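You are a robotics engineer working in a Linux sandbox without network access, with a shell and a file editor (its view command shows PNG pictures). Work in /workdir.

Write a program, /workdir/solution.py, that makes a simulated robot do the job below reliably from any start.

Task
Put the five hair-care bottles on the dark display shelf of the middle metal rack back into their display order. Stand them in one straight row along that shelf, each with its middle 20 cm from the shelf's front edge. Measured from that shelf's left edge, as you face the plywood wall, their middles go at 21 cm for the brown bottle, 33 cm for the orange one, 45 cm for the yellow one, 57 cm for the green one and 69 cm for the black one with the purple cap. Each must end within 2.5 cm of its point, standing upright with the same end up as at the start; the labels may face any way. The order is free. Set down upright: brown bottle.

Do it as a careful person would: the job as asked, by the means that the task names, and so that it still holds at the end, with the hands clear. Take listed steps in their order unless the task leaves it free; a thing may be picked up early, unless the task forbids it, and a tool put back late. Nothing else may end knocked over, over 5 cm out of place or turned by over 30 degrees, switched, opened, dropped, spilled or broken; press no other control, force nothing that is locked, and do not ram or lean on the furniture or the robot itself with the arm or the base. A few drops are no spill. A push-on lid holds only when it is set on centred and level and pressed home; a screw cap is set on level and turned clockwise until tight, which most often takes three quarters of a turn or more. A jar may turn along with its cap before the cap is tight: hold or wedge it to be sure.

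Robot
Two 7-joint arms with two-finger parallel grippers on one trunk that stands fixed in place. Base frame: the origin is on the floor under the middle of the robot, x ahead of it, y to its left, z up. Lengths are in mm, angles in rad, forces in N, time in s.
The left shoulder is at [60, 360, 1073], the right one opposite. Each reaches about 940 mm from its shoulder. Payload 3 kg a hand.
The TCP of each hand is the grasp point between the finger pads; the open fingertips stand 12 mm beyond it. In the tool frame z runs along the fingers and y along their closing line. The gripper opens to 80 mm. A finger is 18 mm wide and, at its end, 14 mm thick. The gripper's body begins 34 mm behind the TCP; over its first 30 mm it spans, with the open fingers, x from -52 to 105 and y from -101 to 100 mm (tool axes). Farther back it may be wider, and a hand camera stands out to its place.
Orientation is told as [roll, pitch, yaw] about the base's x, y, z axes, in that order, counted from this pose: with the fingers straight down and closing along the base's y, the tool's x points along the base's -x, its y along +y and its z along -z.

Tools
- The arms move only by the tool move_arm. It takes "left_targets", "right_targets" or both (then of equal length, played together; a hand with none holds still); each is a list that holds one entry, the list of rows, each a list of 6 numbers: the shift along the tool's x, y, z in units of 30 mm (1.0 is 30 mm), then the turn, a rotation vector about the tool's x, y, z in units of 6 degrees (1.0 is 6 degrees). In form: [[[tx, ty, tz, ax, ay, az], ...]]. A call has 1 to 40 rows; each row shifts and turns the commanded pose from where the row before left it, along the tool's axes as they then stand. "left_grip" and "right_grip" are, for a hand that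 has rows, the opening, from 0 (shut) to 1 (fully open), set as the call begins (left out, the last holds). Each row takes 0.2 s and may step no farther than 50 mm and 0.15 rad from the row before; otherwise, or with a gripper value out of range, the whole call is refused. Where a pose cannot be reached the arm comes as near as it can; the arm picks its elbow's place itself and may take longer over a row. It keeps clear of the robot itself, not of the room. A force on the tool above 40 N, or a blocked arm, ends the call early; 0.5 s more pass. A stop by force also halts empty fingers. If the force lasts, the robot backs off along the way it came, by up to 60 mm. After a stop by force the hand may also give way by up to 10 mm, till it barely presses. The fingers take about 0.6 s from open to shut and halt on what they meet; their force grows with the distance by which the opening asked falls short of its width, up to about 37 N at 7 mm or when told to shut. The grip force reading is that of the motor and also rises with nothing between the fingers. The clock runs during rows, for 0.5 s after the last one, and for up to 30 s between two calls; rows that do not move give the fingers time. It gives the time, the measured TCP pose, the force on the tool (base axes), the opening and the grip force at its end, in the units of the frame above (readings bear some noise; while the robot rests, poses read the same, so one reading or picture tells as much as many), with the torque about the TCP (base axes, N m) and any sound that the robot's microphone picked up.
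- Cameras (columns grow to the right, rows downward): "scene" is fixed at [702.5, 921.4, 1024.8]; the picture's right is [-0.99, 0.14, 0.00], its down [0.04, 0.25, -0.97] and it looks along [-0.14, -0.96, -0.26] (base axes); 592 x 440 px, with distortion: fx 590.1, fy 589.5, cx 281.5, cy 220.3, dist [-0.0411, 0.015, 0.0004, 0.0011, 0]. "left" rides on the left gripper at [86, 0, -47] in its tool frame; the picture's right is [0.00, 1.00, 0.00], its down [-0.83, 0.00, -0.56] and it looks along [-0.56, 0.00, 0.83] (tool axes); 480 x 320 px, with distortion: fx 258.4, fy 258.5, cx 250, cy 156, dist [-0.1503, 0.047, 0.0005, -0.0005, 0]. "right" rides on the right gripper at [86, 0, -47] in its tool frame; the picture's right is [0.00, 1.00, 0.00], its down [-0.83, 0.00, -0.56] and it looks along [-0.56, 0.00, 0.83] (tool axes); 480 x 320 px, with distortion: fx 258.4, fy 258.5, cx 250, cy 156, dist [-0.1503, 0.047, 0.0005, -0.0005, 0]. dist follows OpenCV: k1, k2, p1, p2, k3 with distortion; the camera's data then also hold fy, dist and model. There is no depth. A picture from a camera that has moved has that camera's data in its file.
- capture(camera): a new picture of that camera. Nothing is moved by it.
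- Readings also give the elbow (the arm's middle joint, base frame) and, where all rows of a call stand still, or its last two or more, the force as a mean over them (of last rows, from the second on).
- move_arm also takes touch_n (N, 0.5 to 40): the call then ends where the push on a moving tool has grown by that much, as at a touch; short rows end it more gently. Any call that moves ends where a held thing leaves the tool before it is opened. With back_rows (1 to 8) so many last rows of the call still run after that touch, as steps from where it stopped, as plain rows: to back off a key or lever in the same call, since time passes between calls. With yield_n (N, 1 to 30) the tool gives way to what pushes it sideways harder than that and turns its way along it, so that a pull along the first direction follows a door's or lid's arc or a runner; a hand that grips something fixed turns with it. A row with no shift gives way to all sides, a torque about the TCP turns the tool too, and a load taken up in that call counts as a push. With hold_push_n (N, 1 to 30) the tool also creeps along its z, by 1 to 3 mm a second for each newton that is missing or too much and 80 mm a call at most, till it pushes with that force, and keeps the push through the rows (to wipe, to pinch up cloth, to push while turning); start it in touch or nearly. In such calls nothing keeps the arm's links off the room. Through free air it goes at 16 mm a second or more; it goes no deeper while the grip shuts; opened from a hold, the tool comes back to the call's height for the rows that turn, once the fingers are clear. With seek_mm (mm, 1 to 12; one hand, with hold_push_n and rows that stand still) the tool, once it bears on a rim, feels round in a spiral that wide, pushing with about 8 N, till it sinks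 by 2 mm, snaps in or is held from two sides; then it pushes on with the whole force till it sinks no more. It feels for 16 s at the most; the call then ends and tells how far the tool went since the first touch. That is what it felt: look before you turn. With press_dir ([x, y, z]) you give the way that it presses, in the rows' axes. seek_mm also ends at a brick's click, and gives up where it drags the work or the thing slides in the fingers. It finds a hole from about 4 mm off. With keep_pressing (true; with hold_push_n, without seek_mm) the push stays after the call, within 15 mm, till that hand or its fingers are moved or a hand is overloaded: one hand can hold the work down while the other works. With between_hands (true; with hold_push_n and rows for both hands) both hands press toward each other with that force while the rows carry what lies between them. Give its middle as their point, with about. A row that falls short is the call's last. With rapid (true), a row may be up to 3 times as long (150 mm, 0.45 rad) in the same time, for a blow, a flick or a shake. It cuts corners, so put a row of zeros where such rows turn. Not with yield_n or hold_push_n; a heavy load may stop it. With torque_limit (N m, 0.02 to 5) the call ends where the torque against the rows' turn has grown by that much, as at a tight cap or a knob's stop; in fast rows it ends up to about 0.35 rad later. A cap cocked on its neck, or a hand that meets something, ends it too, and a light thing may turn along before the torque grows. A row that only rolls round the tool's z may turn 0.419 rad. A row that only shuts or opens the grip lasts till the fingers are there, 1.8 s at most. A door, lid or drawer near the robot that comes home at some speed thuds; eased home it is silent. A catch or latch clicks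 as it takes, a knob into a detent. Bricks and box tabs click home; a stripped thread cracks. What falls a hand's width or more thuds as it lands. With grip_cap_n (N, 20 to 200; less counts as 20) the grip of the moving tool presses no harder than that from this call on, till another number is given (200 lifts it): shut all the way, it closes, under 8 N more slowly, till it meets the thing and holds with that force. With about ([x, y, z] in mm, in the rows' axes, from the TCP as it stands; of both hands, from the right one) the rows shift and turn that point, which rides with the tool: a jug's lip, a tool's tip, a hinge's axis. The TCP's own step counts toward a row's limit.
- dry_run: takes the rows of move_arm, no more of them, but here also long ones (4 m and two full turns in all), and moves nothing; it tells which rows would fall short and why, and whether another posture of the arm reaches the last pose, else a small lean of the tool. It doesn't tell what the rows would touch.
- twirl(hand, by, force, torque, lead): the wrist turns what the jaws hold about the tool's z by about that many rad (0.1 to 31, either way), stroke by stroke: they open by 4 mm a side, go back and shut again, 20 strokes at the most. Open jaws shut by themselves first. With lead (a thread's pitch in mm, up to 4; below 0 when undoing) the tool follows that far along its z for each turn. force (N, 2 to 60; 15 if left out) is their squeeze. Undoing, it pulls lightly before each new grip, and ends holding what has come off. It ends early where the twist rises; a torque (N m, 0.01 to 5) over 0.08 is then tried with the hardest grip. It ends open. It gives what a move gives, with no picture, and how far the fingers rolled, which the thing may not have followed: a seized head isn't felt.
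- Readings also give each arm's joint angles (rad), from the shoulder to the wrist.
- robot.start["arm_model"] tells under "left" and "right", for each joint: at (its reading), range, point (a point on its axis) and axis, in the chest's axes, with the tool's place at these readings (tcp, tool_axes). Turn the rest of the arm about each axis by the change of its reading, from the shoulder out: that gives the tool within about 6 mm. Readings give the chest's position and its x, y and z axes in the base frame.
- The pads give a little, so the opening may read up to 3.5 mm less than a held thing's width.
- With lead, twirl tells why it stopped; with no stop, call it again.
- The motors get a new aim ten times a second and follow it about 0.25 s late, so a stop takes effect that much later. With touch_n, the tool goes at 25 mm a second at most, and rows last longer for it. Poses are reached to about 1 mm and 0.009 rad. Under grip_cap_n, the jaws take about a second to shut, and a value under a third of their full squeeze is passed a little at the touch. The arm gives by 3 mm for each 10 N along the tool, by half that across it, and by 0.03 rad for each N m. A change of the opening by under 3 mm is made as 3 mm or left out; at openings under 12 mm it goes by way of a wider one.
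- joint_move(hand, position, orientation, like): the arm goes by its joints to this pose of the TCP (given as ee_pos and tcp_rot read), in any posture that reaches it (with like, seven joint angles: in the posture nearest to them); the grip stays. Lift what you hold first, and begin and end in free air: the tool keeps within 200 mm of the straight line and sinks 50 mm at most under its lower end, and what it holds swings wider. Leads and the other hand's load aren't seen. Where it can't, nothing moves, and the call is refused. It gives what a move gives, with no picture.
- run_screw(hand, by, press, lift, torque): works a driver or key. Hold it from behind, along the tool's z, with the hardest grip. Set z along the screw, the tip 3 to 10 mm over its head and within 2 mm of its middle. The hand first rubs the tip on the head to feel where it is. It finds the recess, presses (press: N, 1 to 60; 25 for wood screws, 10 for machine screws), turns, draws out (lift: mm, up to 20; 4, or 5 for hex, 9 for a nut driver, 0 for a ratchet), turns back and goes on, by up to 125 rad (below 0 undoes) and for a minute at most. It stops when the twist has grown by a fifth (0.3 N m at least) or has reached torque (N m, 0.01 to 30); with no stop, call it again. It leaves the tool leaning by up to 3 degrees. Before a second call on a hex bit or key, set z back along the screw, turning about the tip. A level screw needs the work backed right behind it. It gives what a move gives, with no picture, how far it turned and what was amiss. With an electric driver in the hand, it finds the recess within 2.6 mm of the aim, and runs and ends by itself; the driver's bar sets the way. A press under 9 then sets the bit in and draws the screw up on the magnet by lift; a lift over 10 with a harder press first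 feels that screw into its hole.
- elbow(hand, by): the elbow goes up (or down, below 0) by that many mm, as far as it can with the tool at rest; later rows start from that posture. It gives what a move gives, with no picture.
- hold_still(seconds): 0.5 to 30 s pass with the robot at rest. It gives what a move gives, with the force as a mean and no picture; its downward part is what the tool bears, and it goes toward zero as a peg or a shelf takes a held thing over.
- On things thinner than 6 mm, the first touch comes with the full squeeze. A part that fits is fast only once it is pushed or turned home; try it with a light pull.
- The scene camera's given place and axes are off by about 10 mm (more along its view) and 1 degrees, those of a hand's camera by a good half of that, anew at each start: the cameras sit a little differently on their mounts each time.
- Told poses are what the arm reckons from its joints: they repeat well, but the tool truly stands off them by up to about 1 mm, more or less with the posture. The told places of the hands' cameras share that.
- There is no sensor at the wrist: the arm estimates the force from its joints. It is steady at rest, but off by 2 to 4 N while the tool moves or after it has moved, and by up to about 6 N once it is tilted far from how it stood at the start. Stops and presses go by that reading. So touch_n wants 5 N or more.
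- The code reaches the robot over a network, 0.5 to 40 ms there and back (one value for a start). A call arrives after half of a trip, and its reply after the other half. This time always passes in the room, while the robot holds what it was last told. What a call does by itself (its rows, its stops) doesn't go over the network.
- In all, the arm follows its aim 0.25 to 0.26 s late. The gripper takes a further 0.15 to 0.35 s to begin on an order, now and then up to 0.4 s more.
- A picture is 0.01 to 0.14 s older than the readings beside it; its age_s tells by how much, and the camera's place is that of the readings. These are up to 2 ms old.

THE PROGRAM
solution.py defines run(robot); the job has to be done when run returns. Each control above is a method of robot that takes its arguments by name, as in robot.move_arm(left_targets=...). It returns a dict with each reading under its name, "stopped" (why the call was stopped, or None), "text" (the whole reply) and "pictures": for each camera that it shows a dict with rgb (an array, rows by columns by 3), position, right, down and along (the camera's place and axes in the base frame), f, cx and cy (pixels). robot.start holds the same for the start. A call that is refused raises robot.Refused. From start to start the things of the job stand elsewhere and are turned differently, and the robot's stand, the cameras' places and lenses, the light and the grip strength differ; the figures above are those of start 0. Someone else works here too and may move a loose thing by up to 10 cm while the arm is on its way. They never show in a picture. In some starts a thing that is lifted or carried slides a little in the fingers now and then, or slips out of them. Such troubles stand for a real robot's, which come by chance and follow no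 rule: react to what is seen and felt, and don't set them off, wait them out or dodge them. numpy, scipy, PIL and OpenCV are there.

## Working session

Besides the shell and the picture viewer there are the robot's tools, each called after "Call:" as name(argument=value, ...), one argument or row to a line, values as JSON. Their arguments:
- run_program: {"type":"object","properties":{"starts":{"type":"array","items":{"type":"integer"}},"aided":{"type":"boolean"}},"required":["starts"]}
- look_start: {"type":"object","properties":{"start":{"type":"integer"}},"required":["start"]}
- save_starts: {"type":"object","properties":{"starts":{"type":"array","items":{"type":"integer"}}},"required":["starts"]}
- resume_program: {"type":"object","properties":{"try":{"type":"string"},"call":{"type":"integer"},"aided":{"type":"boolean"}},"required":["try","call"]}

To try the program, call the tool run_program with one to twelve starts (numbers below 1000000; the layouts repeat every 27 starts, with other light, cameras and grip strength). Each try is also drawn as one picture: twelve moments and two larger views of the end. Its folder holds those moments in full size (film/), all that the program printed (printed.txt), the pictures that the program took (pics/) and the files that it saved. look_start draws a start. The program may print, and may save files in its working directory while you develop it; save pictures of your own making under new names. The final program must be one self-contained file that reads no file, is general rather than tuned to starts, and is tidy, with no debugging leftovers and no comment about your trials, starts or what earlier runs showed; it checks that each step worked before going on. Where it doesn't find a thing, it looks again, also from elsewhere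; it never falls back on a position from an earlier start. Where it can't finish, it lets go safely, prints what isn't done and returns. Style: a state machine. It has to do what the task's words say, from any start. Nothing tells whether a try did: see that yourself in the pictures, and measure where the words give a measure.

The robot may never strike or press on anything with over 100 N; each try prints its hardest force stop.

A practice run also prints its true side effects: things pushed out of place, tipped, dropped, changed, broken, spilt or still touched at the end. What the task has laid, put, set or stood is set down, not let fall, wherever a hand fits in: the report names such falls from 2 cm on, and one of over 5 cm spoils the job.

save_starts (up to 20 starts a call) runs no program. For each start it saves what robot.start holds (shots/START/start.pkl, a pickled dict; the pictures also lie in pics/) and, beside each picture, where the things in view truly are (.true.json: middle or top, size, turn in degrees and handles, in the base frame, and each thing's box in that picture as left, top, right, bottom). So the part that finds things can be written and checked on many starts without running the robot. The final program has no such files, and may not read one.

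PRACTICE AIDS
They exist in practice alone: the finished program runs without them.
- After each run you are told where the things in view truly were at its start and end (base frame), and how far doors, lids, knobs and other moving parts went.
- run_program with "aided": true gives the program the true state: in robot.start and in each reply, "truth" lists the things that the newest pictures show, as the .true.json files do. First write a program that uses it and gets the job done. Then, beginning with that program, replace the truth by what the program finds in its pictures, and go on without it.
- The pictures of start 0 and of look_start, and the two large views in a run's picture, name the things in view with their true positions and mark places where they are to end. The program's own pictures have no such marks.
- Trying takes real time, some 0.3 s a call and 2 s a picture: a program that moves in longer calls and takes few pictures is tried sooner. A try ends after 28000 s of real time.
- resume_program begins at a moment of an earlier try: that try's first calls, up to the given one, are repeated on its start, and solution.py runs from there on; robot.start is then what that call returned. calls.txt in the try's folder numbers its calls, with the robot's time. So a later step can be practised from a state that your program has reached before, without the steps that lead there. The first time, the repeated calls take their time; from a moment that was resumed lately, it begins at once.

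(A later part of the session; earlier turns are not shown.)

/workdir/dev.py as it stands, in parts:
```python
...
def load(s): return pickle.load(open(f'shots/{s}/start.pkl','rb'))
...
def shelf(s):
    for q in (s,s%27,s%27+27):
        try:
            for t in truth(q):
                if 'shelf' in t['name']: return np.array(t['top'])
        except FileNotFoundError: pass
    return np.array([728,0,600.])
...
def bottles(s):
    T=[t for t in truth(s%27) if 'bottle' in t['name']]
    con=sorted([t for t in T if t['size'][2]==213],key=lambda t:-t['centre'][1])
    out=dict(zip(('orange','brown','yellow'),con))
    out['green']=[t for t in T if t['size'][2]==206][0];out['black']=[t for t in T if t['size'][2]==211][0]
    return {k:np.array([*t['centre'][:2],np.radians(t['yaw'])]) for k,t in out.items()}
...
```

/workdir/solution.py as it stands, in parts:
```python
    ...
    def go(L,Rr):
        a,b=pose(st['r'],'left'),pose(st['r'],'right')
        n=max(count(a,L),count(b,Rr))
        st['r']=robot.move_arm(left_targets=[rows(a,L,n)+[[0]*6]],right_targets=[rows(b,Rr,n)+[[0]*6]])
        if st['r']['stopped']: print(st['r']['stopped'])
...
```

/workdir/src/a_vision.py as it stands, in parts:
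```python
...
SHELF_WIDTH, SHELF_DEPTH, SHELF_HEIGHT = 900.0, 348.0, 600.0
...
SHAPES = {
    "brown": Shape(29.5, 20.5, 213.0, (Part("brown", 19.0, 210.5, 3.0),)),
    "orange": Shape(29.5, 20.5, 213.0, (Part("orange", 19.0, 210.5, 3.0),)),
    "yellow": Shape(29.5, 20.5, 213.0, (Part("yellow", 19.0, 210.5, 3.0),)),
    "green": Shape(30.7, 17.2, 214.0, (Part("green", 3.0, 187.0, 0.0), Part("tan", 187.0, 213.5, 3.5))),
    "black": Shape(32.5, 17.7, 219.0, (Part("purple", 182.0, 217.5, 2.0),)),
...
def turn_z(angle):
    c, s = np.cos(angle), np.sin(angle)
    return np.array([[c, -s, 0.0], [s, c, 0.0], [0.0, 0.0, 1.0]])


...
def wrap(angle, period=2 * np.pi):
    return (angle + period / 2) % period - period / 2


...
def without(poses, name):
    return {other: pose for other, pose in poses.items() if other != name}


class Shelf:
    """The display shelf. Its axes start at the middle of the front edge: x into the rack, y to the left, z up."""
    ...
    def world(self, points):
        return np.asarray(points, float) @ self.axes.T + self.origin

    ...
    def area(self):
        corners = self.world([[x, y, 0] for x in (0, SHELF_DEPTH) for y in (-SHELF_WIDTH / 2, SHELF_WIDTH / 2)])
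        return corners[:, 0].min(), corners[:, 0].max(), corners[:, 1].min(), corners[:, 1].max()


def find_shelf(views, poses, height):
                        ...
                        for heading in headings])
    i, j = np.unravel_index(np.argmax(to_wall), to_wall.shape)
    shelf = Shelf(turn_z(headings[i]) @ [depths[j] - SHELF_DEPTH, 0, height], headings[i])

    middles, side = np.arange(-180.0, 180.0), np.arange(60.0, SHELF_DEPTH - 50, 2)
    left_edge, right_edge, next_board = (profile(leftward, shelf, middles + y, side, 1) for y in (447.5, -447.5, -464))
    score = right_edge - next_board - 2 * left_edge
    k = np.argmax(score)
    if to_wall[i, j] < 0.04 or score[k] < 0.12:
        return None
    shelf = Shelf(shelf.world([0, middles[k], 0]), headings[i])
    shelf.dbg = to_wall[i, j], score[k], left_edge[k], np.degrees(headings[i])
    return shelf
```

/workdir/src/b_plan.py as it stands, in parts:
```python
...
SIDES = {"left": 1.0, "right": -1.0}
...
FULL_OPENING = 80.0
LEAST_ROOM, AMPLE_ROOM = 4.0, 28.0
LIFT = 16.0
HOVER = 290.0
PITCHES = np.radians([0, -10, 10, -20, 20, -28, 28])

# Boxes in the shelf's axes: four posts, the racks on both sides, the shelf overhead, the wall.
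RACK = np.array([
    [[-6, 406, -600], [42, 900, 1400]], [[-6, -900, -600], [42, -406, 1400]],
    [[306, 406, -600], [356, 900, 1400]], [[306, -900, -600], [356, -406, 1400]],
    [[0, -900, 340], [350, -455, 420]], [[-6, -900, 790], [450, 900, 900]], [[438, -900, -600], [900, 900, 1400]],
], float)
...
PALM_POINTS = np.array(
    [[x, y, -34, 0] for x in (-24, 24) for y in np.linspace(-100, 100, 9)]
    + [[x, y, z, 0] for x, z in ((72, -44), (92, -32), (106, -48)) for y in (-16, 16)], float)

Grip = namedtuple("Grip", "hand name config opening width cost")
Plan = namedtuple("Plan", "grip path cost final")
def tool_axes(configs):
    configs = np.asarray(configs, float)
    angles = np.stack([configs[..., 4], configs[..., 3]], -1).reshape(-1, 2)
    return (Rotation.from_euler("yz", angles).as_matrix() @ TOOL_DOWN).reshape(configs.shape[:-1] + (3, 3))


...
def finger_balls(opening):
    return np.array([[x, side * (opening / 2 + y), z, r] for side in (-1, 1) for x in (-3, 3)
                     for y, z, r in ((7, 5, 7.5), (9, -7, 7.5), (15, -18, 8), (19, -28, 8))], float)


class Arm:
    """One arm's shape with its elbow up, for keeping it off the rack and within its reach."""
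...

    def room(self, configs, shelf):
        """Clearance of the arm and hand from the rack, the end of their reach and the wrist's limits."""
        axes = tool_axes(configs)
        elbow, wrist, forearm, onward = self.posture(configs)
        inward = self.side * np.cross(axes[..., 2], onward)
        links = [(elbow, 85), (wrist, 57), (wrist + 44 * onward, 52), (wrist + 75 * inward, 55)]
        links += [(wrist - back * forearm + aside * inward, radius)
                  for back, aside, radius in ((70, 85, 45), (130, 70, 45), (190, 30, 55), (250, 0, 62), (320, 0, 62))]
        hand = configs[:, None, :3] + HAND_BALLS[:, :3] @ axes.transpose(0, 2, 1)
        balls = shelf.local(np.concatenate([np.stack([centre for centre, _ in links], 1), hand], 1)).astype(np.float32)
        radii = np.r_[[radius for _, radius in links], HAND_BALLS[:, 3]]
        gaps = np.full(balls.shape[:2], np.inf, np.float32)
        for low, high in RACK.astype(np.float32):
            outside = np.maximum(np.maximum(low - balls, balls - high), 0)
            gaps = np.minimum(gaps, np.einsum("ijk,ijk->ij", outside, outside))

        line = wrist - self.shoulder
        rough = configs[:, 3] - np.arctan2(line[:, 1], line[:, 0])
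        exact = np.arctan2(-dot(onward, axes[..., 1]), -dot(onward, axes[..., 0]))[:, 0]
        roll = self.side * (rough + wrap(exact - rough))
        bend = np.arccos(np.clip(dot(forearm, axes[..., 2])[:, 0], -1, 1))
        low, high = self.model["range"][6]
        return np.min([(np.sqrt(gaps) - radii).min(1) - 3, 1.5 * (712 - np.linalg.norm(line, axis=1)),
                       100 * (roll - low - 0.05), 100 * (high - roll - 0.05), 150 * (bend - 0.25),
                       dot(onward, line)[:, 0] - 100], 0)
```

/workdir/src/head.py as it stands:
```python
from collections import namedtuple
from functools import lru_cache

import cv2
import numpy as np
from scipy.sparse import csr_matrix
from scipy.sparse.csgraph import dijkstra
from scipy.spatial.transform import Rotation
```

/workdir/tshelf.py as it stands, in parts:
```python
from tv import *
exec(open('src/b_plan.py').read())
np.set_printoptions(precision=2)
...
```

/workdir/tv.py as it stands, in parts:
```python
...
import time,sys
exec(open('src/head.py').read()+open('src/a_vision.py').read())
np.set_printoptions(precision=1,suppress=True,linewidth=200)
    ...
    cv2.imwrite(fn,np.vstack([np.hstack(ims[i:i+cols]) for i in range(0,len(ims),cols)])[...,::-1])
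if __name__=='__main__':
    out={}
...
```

View /workdir/pics/t.png

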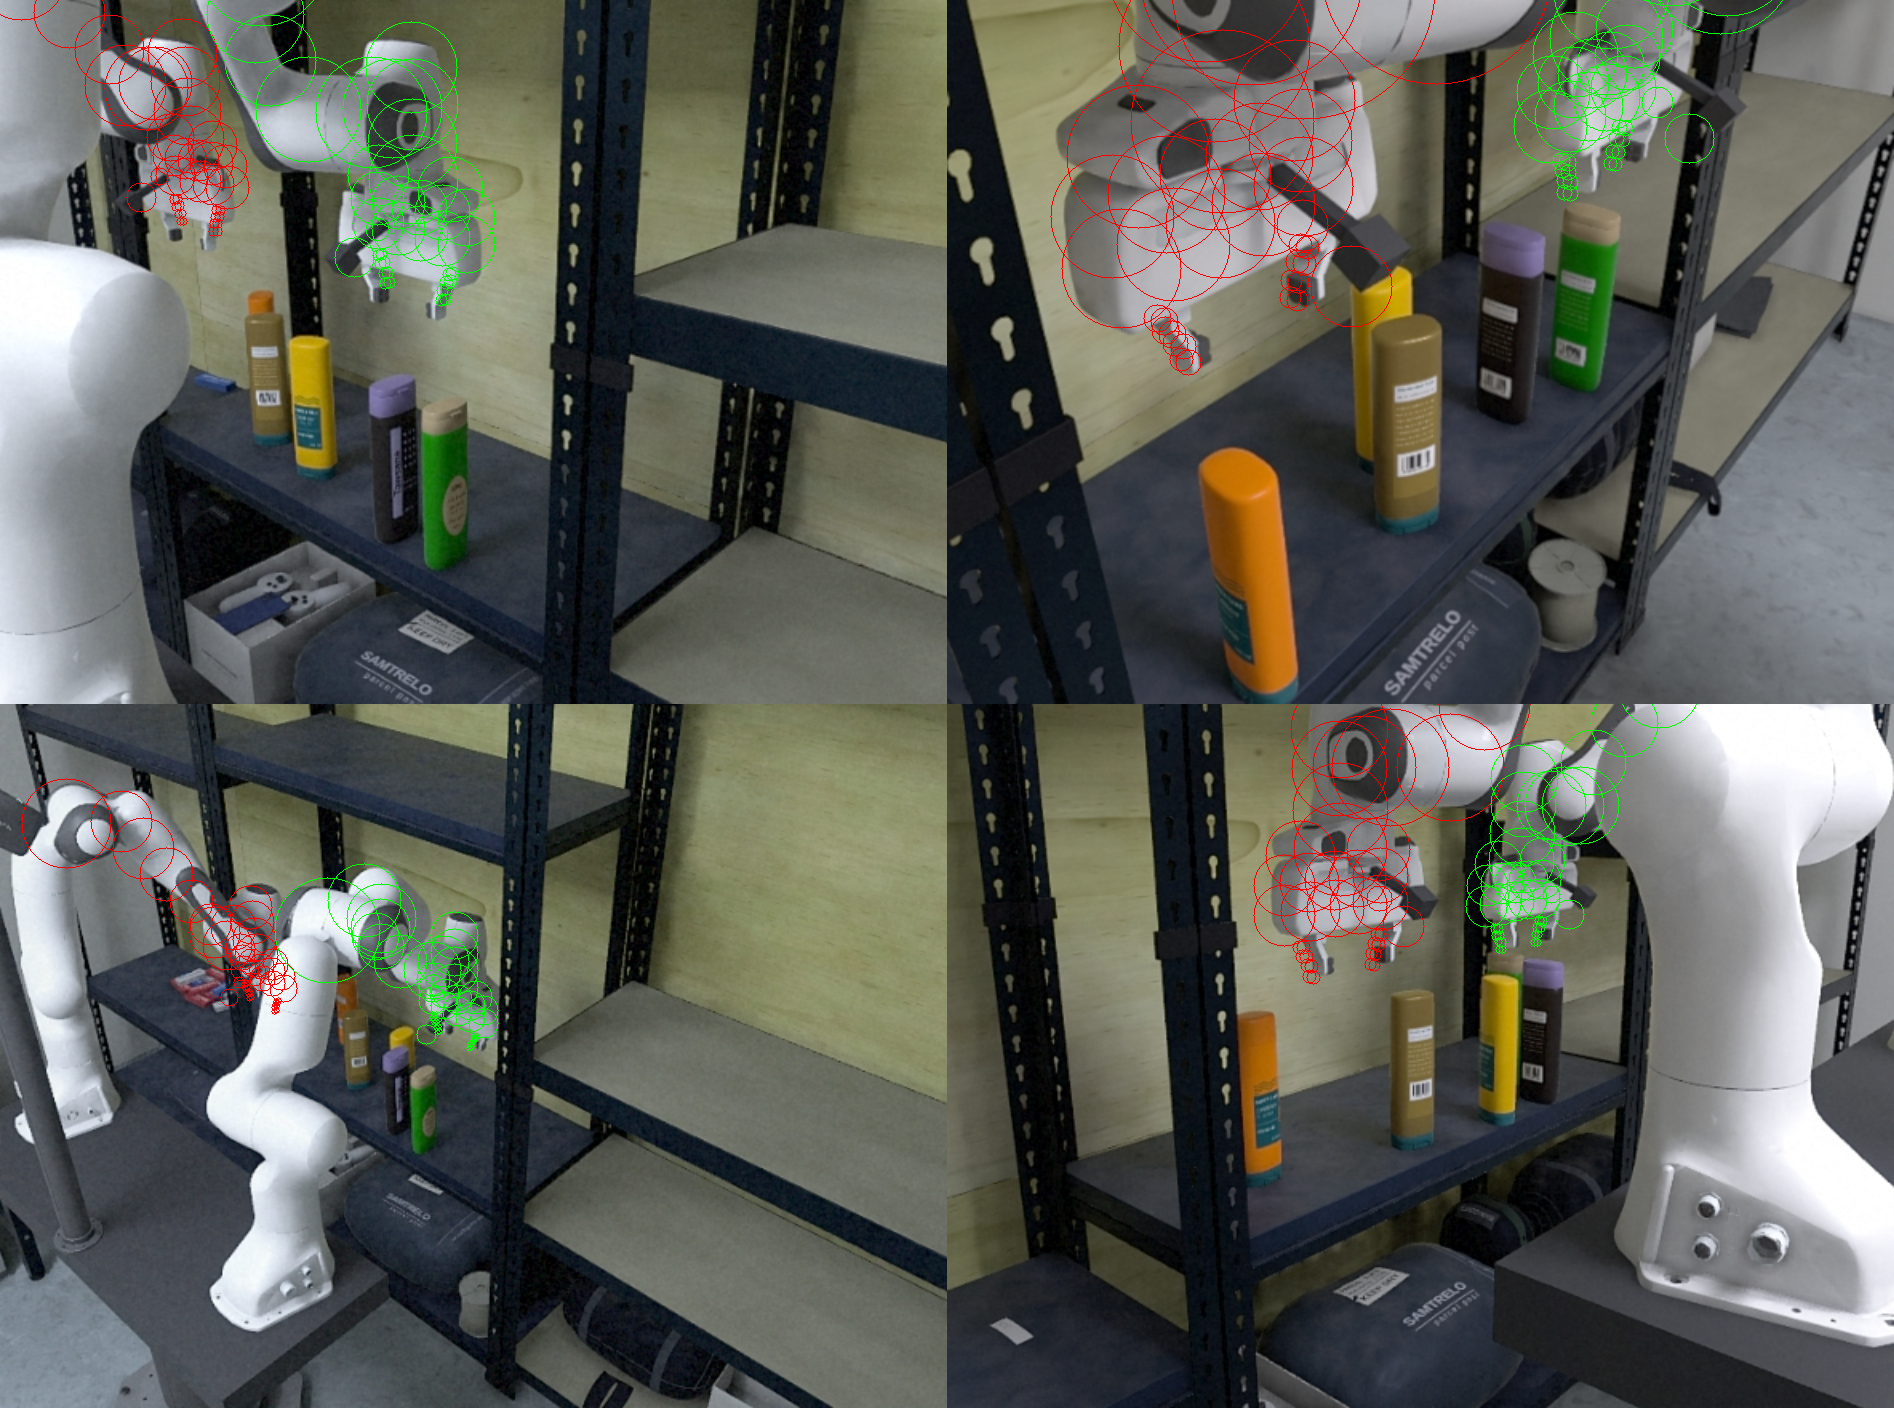

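```bash
cd /workdir && python3 - <<'E'
s=open('src/a_vision.py').read()
s=s.replace("""    shelf = Shelf(shelf.world([0, middles[k], 0]), headings[i])
    shelf.dbg = to_wall[i, j], score[k], left_edge[k], np.degrees(headings[i])
    return shelf
""","""    return Shelf(shelf.world([0, middles[k], 0]), headings[i])
""").replace("score[k] < 0.12","score[k] < 0.25")
open('src/a_vision.py','w').write(s)
s=open('src/b_plan.py').read()
s=s.replace("(wrist + 75 * inward, 55)]","(wrist + 75 * inward, 55),\n                 (wrist - 20 * inward, 52)]")
s=s.replace("def room(self, configs, shelf):","def room(self, configs, shelf, boxes):").replace("for low, high in RACK.astype(np.float32):","for low, high in boxes.astype(np.float32):")
s=s.replace("Grip = namedtuple(\"Grip\", \"hand name config opening width cost\")","Grip = namedtuple(\"Grip\", \"hand name config opening width across cost\")")
s+='''

def strain(room):
    """How much a lack of room counts against a choice."""
    return np.where(room < LEAST_ROOM, np.inf, np.maximum(AMPLE_ROOM - room, 0) / np.maximum(room, 1))


def span(a, b):
    """The length of a move, with turns counted as the way the gripper's ends go."""
    return np.linalg.norm((np.asarray(b) - a) * [1, 1, 1, 70, 200], axis=-1)


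def between(a, b, step):
    return np.linspace(a, b, int(np.ceil(span(a, b) / step)) + 2)


def at_height(configs, z):
    configs = np.array(configs, float)
    configs[..., 2] = z
    return configs


class Planner:
    """Chooses grips and ways among the bottles as they were last seen."""

    def __init__(self, arms, shelf, poses):
        self.arms, self.shelf, self.poses = arms, shelf, poses
        self.hover = shelf.origin[2] + HOVER

    def rest(self, hand):
        """Where an idle hand waits: in front of the rack, with its camera on the shelf."""
        side = SIDES[hand]
        return np.array([min(self.shelf.origin[0] - 130, 440), side * 320, 1020, -side * 0.5, -0.1])

    def arm_room(self, hand, configs):
        idle = self.shelf.local(self.rest(other_hand(hand))[:3])
        boxes = np.concatenate([RACK, [[idle - [260, 125, 20], idle + [85, 125, 400]]]])
        return self.arms[hand].room(configs, self.shelf, boxes)

    def bottle_room(self, configs, balls, skip=None, level=False):
        """Clearance from the standing bottles of balls that ride with the tool, or (level) that only turn with it."""
        axes = tool_axes(configs * [1, 1, 1, 1, not level])
        centres = configs[:, None, :3] + balls[:, :3] @ axes.transpose(0, 2, 1)
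        room = np.full(len(configs), np.inf)
        for name, pose in without(self.poses, skip).items():
            shape = SHAPES[name]
            near = np.linalg.norm(configs[:, :2] - pose[:2], axis=1) < 200
            local = (centres[near] - pose[:3]) @ turn_z(pose[3])
            aside = np.hypot(np.maximum(np.abs(local[..., 0]) - shape.long + shape.short, 0), local[..., 1])
            gaps = np.maximum(aside - shape.short - SKIN - balls[:, 3],
                              3.5 * (local[..., 2] - shape.height - balls[:, 3]))
            room[near] = np.minimum(room[near], gaps.min(1))
        return room

    def open_room(self, hand, name, configs, opening):
        """Room for the open hand round a bottle and straight above it."""
        balls = np.vstack([PALM_POINTS, finger_balls(opening)])
        return np.min([self.arm_room(hand, configs), self.arm_room(hand, at_height(configs, self.hover)),
                       self.bottle_room(configs, balls, name)], 0)

    def held_room(self, grip, configs):
        """Room for the hand with its bottle, which is to stay over the shelf."""
        shape = SHAPES[grip.name]
        ends = np.linspace(-1, 1, 3)[:, None] * (shape.long - shape.short) * np.eye(3)[int(grip.across)]
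        body = np.c_[ends + [0, 0, 100], np.full(3, shape.short + SKIN)]
        x, y, _ = self.shelf.local(configs[:, :3]).T
        to_edge = np.min([x, SHELF_DEPTH - x, SHELF_WIDTH / 2 - 60 - np.abs(y)], 0)
        return np.min([self.arm_room(grip.hand, configs), self.bottle_room(configs, body, grip.name, level=True),
                       self.bottle_room(configs, np.vstack([PALM_POINTS, finger_balls(grip.width)]), grip.name),
                       0.5 * to_edge + 2], 0)

    def grips(self, name):
        """All workable grips on a bottle from above, across its thickness or its width."""
        shape, pose = SHAPES[name], self.poses[name]
        grips = []
        for hand, across in product(SIDES, (False, True)):
            width, half = (2 * shape.long, shape.short) if across else (2 * shape.short, shape.long)
            yaws = wrap(pose[3] + across * np.pi / 2, np.pi) + np.pi * np.arange(-1, 2)
            yaw, pitch = np.array(list(product(yaws, PITCHES))).T
            depth = np.minimum(20, (34 - half * np.sin(np.abs(pitch))) / np.cos(pitch) - 5)
            configs = np.c_[np.tile(pose[:2], (len(yaw), 1)), pose[2] + shape.height - depth, yaw, pitch]
            openings = np.minimum(FULL_OPENING, width + np.array([38, 26, 16]))
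            rooms = np.array([np.minimum(self.open_room(hand, name, configs, opening), 0.9 * (opening - width) - 2)
                              for opening in openings])
            costs = 120 * strain(rooms.max(0)) + 60 * across + 350 * np.abs(pitch) + 40 * np.abs(yaw)
            grips += [Grip(hand, name, config, opening, width, across, cost)
                      for config, opening, cost in zip(configs, openings[rooms.argmax(0)], costs) if cost < np.inf]
        return grips

    def releases(self, grip, place, yaws):
        """The configs that stand a held bottle at a place, and their costs."""
        configs = np.tile(grip.config, (len(yaws), 1))
        configs[:, :2], configs[:, 3] = place, yaws
        room = np.minimum(self.held_room(grip, configs),
                          self.open_room(grip.hand, grip.name, configs, release_opening(grip)))
        return configs, 120 * strain(room) + 30 * np.abs(yaws)

    def yaws(self, hand, start):
        steps = start + YAW_STEP * np.arange(-26, 27)
        return steps[(SIDES[hand] * steps > -4.2) & (SIDES[hand] * steps < 2.0)]

    def carry(self, grip, start, final=True):
        """The cheapest low way for a held bottle: to its goal, or else to a spot that is in nobody's way."""
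        goal, (x0, x1, y0, y1) = self.shelf.goal(grip.name), self.shelf.area()
        y0, y1 = max(y0, min(start[1], goal[1]) - 220), min(y1, max(start[1], goal[1]) + 220)
        xs, ys = (at + CELL * np.arange(min((low - at) // CELL, 0), max((high - at) // CELL, 0) + 1)
                  for at, low, high in ((start[0], x0, x1), (start[1], y0, y1)))
        yaws = np.union1d(self.yaws(grip.hand, start[3]), start[3])
        nodes = np.stack(np.meshgrid(xs, ys, start[2], yaws, start[4], indexing="ij"), -1).reshape(-1, 5)
        first = np.argmin(span(start, nodes))
        room = self.held_room(grip, nodes)
        room[first] = max(room[first], LEAST_ROOM)
        toll = 0.4 + strain(room)

        index = np.arange(len(nodes)).reshape(len(xs), len(ys), len(yaws))
        pairs = []
        for step in product((0, 1), (-1, 0, 1), (-1, 0, 1)):
            if step > (0, 0, 0):
                here = tuple(slice(max(-d, 0), n - max(d, 0)) for d, n in zip(step, index.shape))
                there = tuple(slice(max(d, 0), n - max(-d, 0)) for d, n in zip(step, index.shape))
                pairs.append([index[here].ravel(), index[there].ravel()])
        a, b = np.concatenate(pairs, 1)
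        weights = span(nodes[a], nodes[b]) * (toll[a] + toll[b]) / 2
        usable = np.isfinite(weights)
        graph = csr_matrix((weights[usable], (a[usable], b[usable])), shape=(len(nodes),) * 2)
        costs, before = dijkstra(graph, directed=False, indices=first, return_predecessors=True)

        if final:
            ends = index[np.argmin(np.abs(xs - goal[0])), np.argmin(np.abs(ys - goal[1]))]
            targets, extra = self.releases(grip, goal, yaws)
        else:
            goals = np.array([self.shelf.goal(name) for name in without(SHAPES, grip.name)])
            out_of_way = np.linalg.norm(nodes[:, None, :2] - goals, axis=2).min(1) > 105
            ends = np.flatnonzero(np.isfinite(costs) & out_of_way & (np.linalg.norm(nodes - start, axis=1) > 60))
            if not len(ends):
                return None
            targets, extra = self.releases(grip, nodes[ends, :2], nodes[ends, 3])
            extra += 400 + 1.5 * np.linalg.norm(nodes[ends, :2] - goal, axis=1)
        best = np.argmin(costs[ends] + extra)
        cost = costs[ends[best]] + extra[best]
        if not np.isfinite(cost):
            return None
        chain = [ends[best]]
        while chain[-1] != first:
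            chain.append(before[chain[-1]])
        path = np.vstack([nodes[chain[::-1]], at_height(targets[best], start[2])])
        return Plan(grip, self.straightened(grip, path), grip.cost + cost, final)

    def straightened(self, grip, path):
        def cost(a, b):
            room = np.maximum(self.held_room(grip, between(a, b, 6.0)), 1.0)
            return span(a, b) * np.mean(0.4 + np.maximum(AMPLE_ROOM - room, 0) / room)

        so_far = np.r_[0, np.cumsum([cost(a, b) for a, b in zip(path, path[1:])])]
        kept = [0]
        while kept[-1] < len(path) - 1:
            i = kept[-1]
            kept.append(next(j for j in range(len(path) - 1, i, -1)
                             if cost(path[i], path[j]) <= 1.05 * (so_far[j] - so_far[i]) + 1))
        return path[kept]

    def choose(self, names):
        """The next bottle to move and how: straight to its goal if any can go there, else one out of the way."""
        grips = [grip for name in names for grip in self.grips(name)]
        options = []
        for grip in grips:
            goal = self.shelf.goal(grip.name)
            ending = self.releases(grip, goal, self.yaws(grip.hand, grip.config[3]))[1].min()
            options.append((grip.cost + ending + 0.4 * np.linalg.norm(goal - grip.config[:2]), grip))
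        best = self.cheapest(options, True)
        if best is None or best.cost > 1100:
            blocking = [name for name in names if self.is_in_way(name, names)] or names
            aside = self.cheapest([(grip.cost + 400, grip) for grip in grips if grip.name in blocking], False)
            if aside and (best is None or aside.cost < best.cost):
                return aside
        return best

    def is_in_way(self, name, names):
        return any(np.linalg.norm(self.poses[name][:2] - self.shelf.goal(other)) < 95
                   for other in names if other != name)

    def cheapest(self, options, final):
        best = None
        for least, grip in sorted(options, key=lambda option: option[0])[:8]:
            if least == np.inf or (best and best.cost < least + 80):
                break
            plan = self.carry(grip, grip.config + [0, 0, LIFT, 0, 0], final)
            if plan and (best is None or plan.cost < best.cost):
                best = plan
        return best

    def travel(self, hand, start, end):
        """A way for the empty hand above the bottles: straight, or by one or two points in between."""
        def worst(path):
            ways = [between(a, b, 12.0) for a, b in zip(path, path[1:])]
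            return self.arm_room(hand, np.vstack(ways)).min()

        enough = min(self.arm_room(hand, np.array([start, end])).min() - 3, 20.0)
        if worst([start, end]) >= enough:
            return [end]
        rng = np.random.default_rng(0)
        best, most = None, min(enough, LEAST_ROOM)
        for trial in range(400):
            scatter = rng.normal(size=(2, 5)) * [50, 70, 0, 0.3, 0.1] * min(1, 0.3 + trial / 200)
            vias = start + np.sort(rng.uniform(-0.1, 1.1, (2, 5)).clip(0, 1), 0) * (end - start) + scatter
            room = worst([start, *vias, end])
            if room >= most:
                best, most = [*vias, end], room
            if most >= enough and best:
                break
        return best


def other_hand(hand):
    return "right" if hand == "left" else "left"


def release_opening(grip):
    return min(FULL_OPENING, grip.width + 28)
'''
s=s.replace("LIFT = 16.0\n","LIFT = 16.0\nSKIN = 2.0\nCELL, YAW_STEP = 13.0, np.radians(15)\n")
open('src/b_plan.py','w').write(s)
E
sed -i 's/^from functools import lru_cache/from functools import lru_cache\nfrom itertools import product/' src/head.py
cat > tplan.py <<'E'
from dev import *
import time,sys
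exec(open('src/head.py').read()+open('src/a_vision.py').read()+open('src/b_plan.py').read())
def simulate(s,rng=None,verbose=True):
    st=load(s);sh=shelf(s);S=Shelf([sh[0]-178,sh[1],600],0)
    poses={n:np.array([b[0],b[1],600,b[2],0,0]) for n,b in bottles(s).items()}
    P=Planner({h:Arm(h,st) for h in SIDES},S,poses);out=[];cur={h:P.rest(h) for h in SIDES};worst=99;t=time.time()
    when=rng.integers(0,5) if rng else -1
    for step in range(12):
        todo=[n for n in poses if np.linalg.norm(poses[n][:2]-S.goal(n))>10]
        if not todo: break
        if step==when:
            for _ in range(2):
                n=rng.choice(list(poses))
                for _ in range(100):
                    a=rng.uniform(0,7);q=poses[n][:2]+rng.uniform(40,100)*np.array([np.cos(a),np.sin(a)]);l=S.local(np.r_[q,0])
                    if 30<l[0]<315 and abs(l[1])<375 and all(np.linalg.norm(q-p[:2])>72 for p in without(poses,n).values()): poses[n][:2]=q;break
            todo=[n for n in poses if np.linalg.norm(poses[n][:2]-S.goal(n))>10]
        pl=P.choose(todo)
        if pl is None: out.append('STUCK '+str({n:p[[0,1,3]].round(1) for n,p in poses.items()}));worst=-1;break
        g=pl.grip;way=np.vstack([between(a,b,5) for a,b in zip(pl.path,pl.path[1:])])
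        r1=P.open_room(g.hand,g.name,g.config[None],g.opening)[0];r2=P.held_room(g,way).min()
        cur[other_hand(g.hand)]=P.rest(other_hand(g.hand))
        tr=P.travel(g.hand,cur[g.hand],at_height(g.config,P.hover));cur[g.hand]=at_height(pl.path[-1],P.hover)
        worst=min(worst,r1,r2) if tr else -2
        out.append(f"{g.name[:3]}{'' if pl.final else '*'} {g.hand[0]}{'W' if g.across else ''} y{np.degrees(g.config[3]):.0f}>{np.degrees(pl.path[-1][3]):.0f} p{np.degrees(g.config[4]):.0f} r{min(r1,99):.0f}/{r2:.0f} n{len(pl.path)}{'' if tr and len(tr)==1 else ' VIA' if tr else ' NOTRAVEL'}".replace(' p0',''))
        poses[g.name][:2]=pl.path[-1][:2];poses[g.name][3]+=pl.path[-1][3]-g.config[3]
    if verbose or worst<7 or len(out)>7: print(s,f'{time.time()-t:.0f}s',' | '.join(out),flush=True)
    return worst,len(out)
if __name__=='__main__':
    for s in range(27): simulate(s)
E
python3 tplan.py
```

```text
0 3s bla r y0>0 r55/59 n2 | yel l y12>-3 r44/23 n2 | bro l y-77>-2 r42/28 n2 | ora l y-78>-3 r22/23 n4 | gre r y0>0 r15/15 n3 VIA
1 4s bro l y-44>-14 r28/28 n2 | yel l y-66>-6 r51/28 n2 | bla r y0>0 r17/20 n3 | gre r y0>0 r27/20 n2 | ora lW y-40>5 p10 r26/24 n4 VIA
2 4s gre r y0>0 r24/43 n2 VIA | bla r y0>0 r25/18 n2 | yel r y-24>-9 r40/16 n2 | ora l y-85>-10 r25/25 n2 VIA | bro l y-103>2 r47/27 n3
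3 3s yel r y-18>-3 r28/30 n2 | gre r y0>0 r40/49 n2 | bla r y0>0 r32/15 n2 | ora l y59>-1 r50/51 n2 VIA | bro l y38>8 r34/30 n2
4 4s ora l y-38>-8 r52/54 n2 VIA | gre r y0>0 r32/26 n3 VIA | bla r y0>0 r50/25 n3 | bro l y46>1 r33/30 n2 | yel r y76>1 r68/29 n2
5 3s yel l y-2>-2 r26/29 n2 | ora l y86>11 r39/32 n2 | bro l y-29>1 r44/28 n3 | gre r y0>0 r17/20 n2 | bla r y0>0 r45/24 n2
6 3s bro l y-4>-4 r45/49 n2 | ora l y-30>0 r22/24 n3 | yel l y-28>2 r18/20 n2 | bla r y0>0 r10/24 n4 | gre r y0>0 r26/30 n2
7 4s bla r y0>0 r29/44 n2 | gre r y0>0 r27/20 n2 | ora l y68>8 r65/63 n2 VIA | yel r y-55>-10 r35/20 n2 | bro l y-23>-8 r41/20 n2
8 3s bro l y-82>-7 r42/40 n2 | ora l y-1>-1 r50/28 n3 | bla r y0>15 r18/20 n3 VIA | yel l y-82>-7 p-10 r62/39 n2 | gre r y0>-15 p-10 r18/19 n4 VIA
9 3s bro l y-32>-2 r48/24 n2 | bla r y0>0 r15/25 n4 | gre r y0>0 r38/28 n2 | yel r y-7>-22 p-28 r38/36 n2 | ora lW y30>45 p-20 r11/14 n4 VIA
10 4s bla r y0>0 r23/38 n2 | gre r y0>0 r26/24 n2 | ora l y-9>-9 r20/18 n2 VIA | yel r y84>9 r18/30 n2 | bro l y62>2 r38/23 n3
11 3s bro l y24>9 r28/24 n2 | bla r y0>0 r15/26 n2 | gre r y0>0 r49/27 n2 | yel l y-48>-18 p-20 r16/18 n3 | ora l y108>3 r10/10 n3
12 3s ora l y-42>3 r30/50 n2 | yel l y-83>-8 r42/29 n2 | bro l y-77>-2 r36/21 n2 | gre rW y-90>0 r20/18 n3 | bla r y0>0 r35/22 n2
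13 4s gre r y0>0 r32/36 n2 VIA | bla r y0>0 r47/37 n2 | yel r y56>11 r30/30 n2 | bro l y74>-1 r32/32 n2 | ora l y87>-3 r23/18 n2
14 4s gre r y0>15 r58/62 n2 VIA | bro l y64>4 r31/35 n2 | ora l y89>-1 r26/22 n3 | yel rW y-75>-0 r19/19 n3 | bla r y0>0 r55/26 n3
15 4s bla r y0>0 r65/32 n2 VIA | gre r y0>0 r26/23 n4 | yel l y-46>-1 r31/42 n2 | bro l y-91>-1 r44/48 n2 | ora lW y97>7 r24/22 n5
16 4s yel l y-38>-8 r28/69 n2 | bla r y0>0 r21/18 n2 | ora l y53>8 r25/23 n2 | bro l y3>3 r39/24 n3 | gre r y0>0 r15/15 n3 VIA
17 4s gre r y0>0 r54/60 n2 VIA | ora l y-23>-8 r29/31 n2 VIA | bro l y10>10 r38/36 n2 | bla r y0>0 r36/20 n2 | yel l y-40>-10 r49/29 n2
18 4s bla r y0>0 r24/33 n2 | gre r y0>0 r32/26 n2 | yel r y85>10 r49/15 n2 | bro l y-35>-20 r42/24 n2 | ora lW y-21>-6 r20/20 n4
19 4s bla r y0>0 r66/35 n2 VIA | ora l y-41>-11 r65/64 n2 | yel l y-47>-2 r20/21 n2 | bro l y-46>-1 r39/27 n3 | gre rW y90>120 p28 r15/16 n4 NOTRAVEL
20 4s bla r y0>0 r39/38 n2 | ora l y8>8 r28/16 n3 | yel l y-57>3 r24/27 n2 | bro l y-41>4 r19/26 n3 | gre r y0>15 p10 r13/13 n4 VIA
21 4s bla r y0>0 r30/42 n2 | yel l y17>2 r59/24 n2 | ora l y-80>-5 r49/30 n2 | bro lW y-3>-3 r49/24 n3 | gre rW y-90>0 r27/22 n3
22 4s ora l y17>2 r30/31 n2 VIA | bro l y45>0 r28/17 n2 | bla r y0>0 r23/21 n2 | yel r y47>2 r70/30 n2 | gre r y0>0 r22/14 n2
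23 3s bla r y0>0 r29/38 n2 | gre r y0>0 r33/27 n2 | yel r y46>1 r49/30 n2 | bro l y-50>-5 r41/45 n2 | ora lW y90>0 r15/15 n3 VIA
24 3s bla r y0>0 r41/28 n2 VIA | bro l y-42>3 r35/23 n3 | ora l y-86>-11 r32/36 n2 | yel r y80>5 r41/14 n2 | gre r y0>15 p10 r15/16 n3
25 4s gre r y0>0 r39/46 n2 VIA | ora l y-19>-4 r60/55 n2 VIA | bla r y0>0 r42/17 n2 | bro l y-82>-7 r33/28 n2 | yel r y15>-0 r45/30 n2
26 4s gre r y0>15 p-10 r47/38 n2 VIA | bla r y0>0 r24/20 n2 | yel l y0>0 p-10 r31/31 n2 | ora l y85>10 r18/20 n2 | bro l y-29>1 r18/27 n3
```

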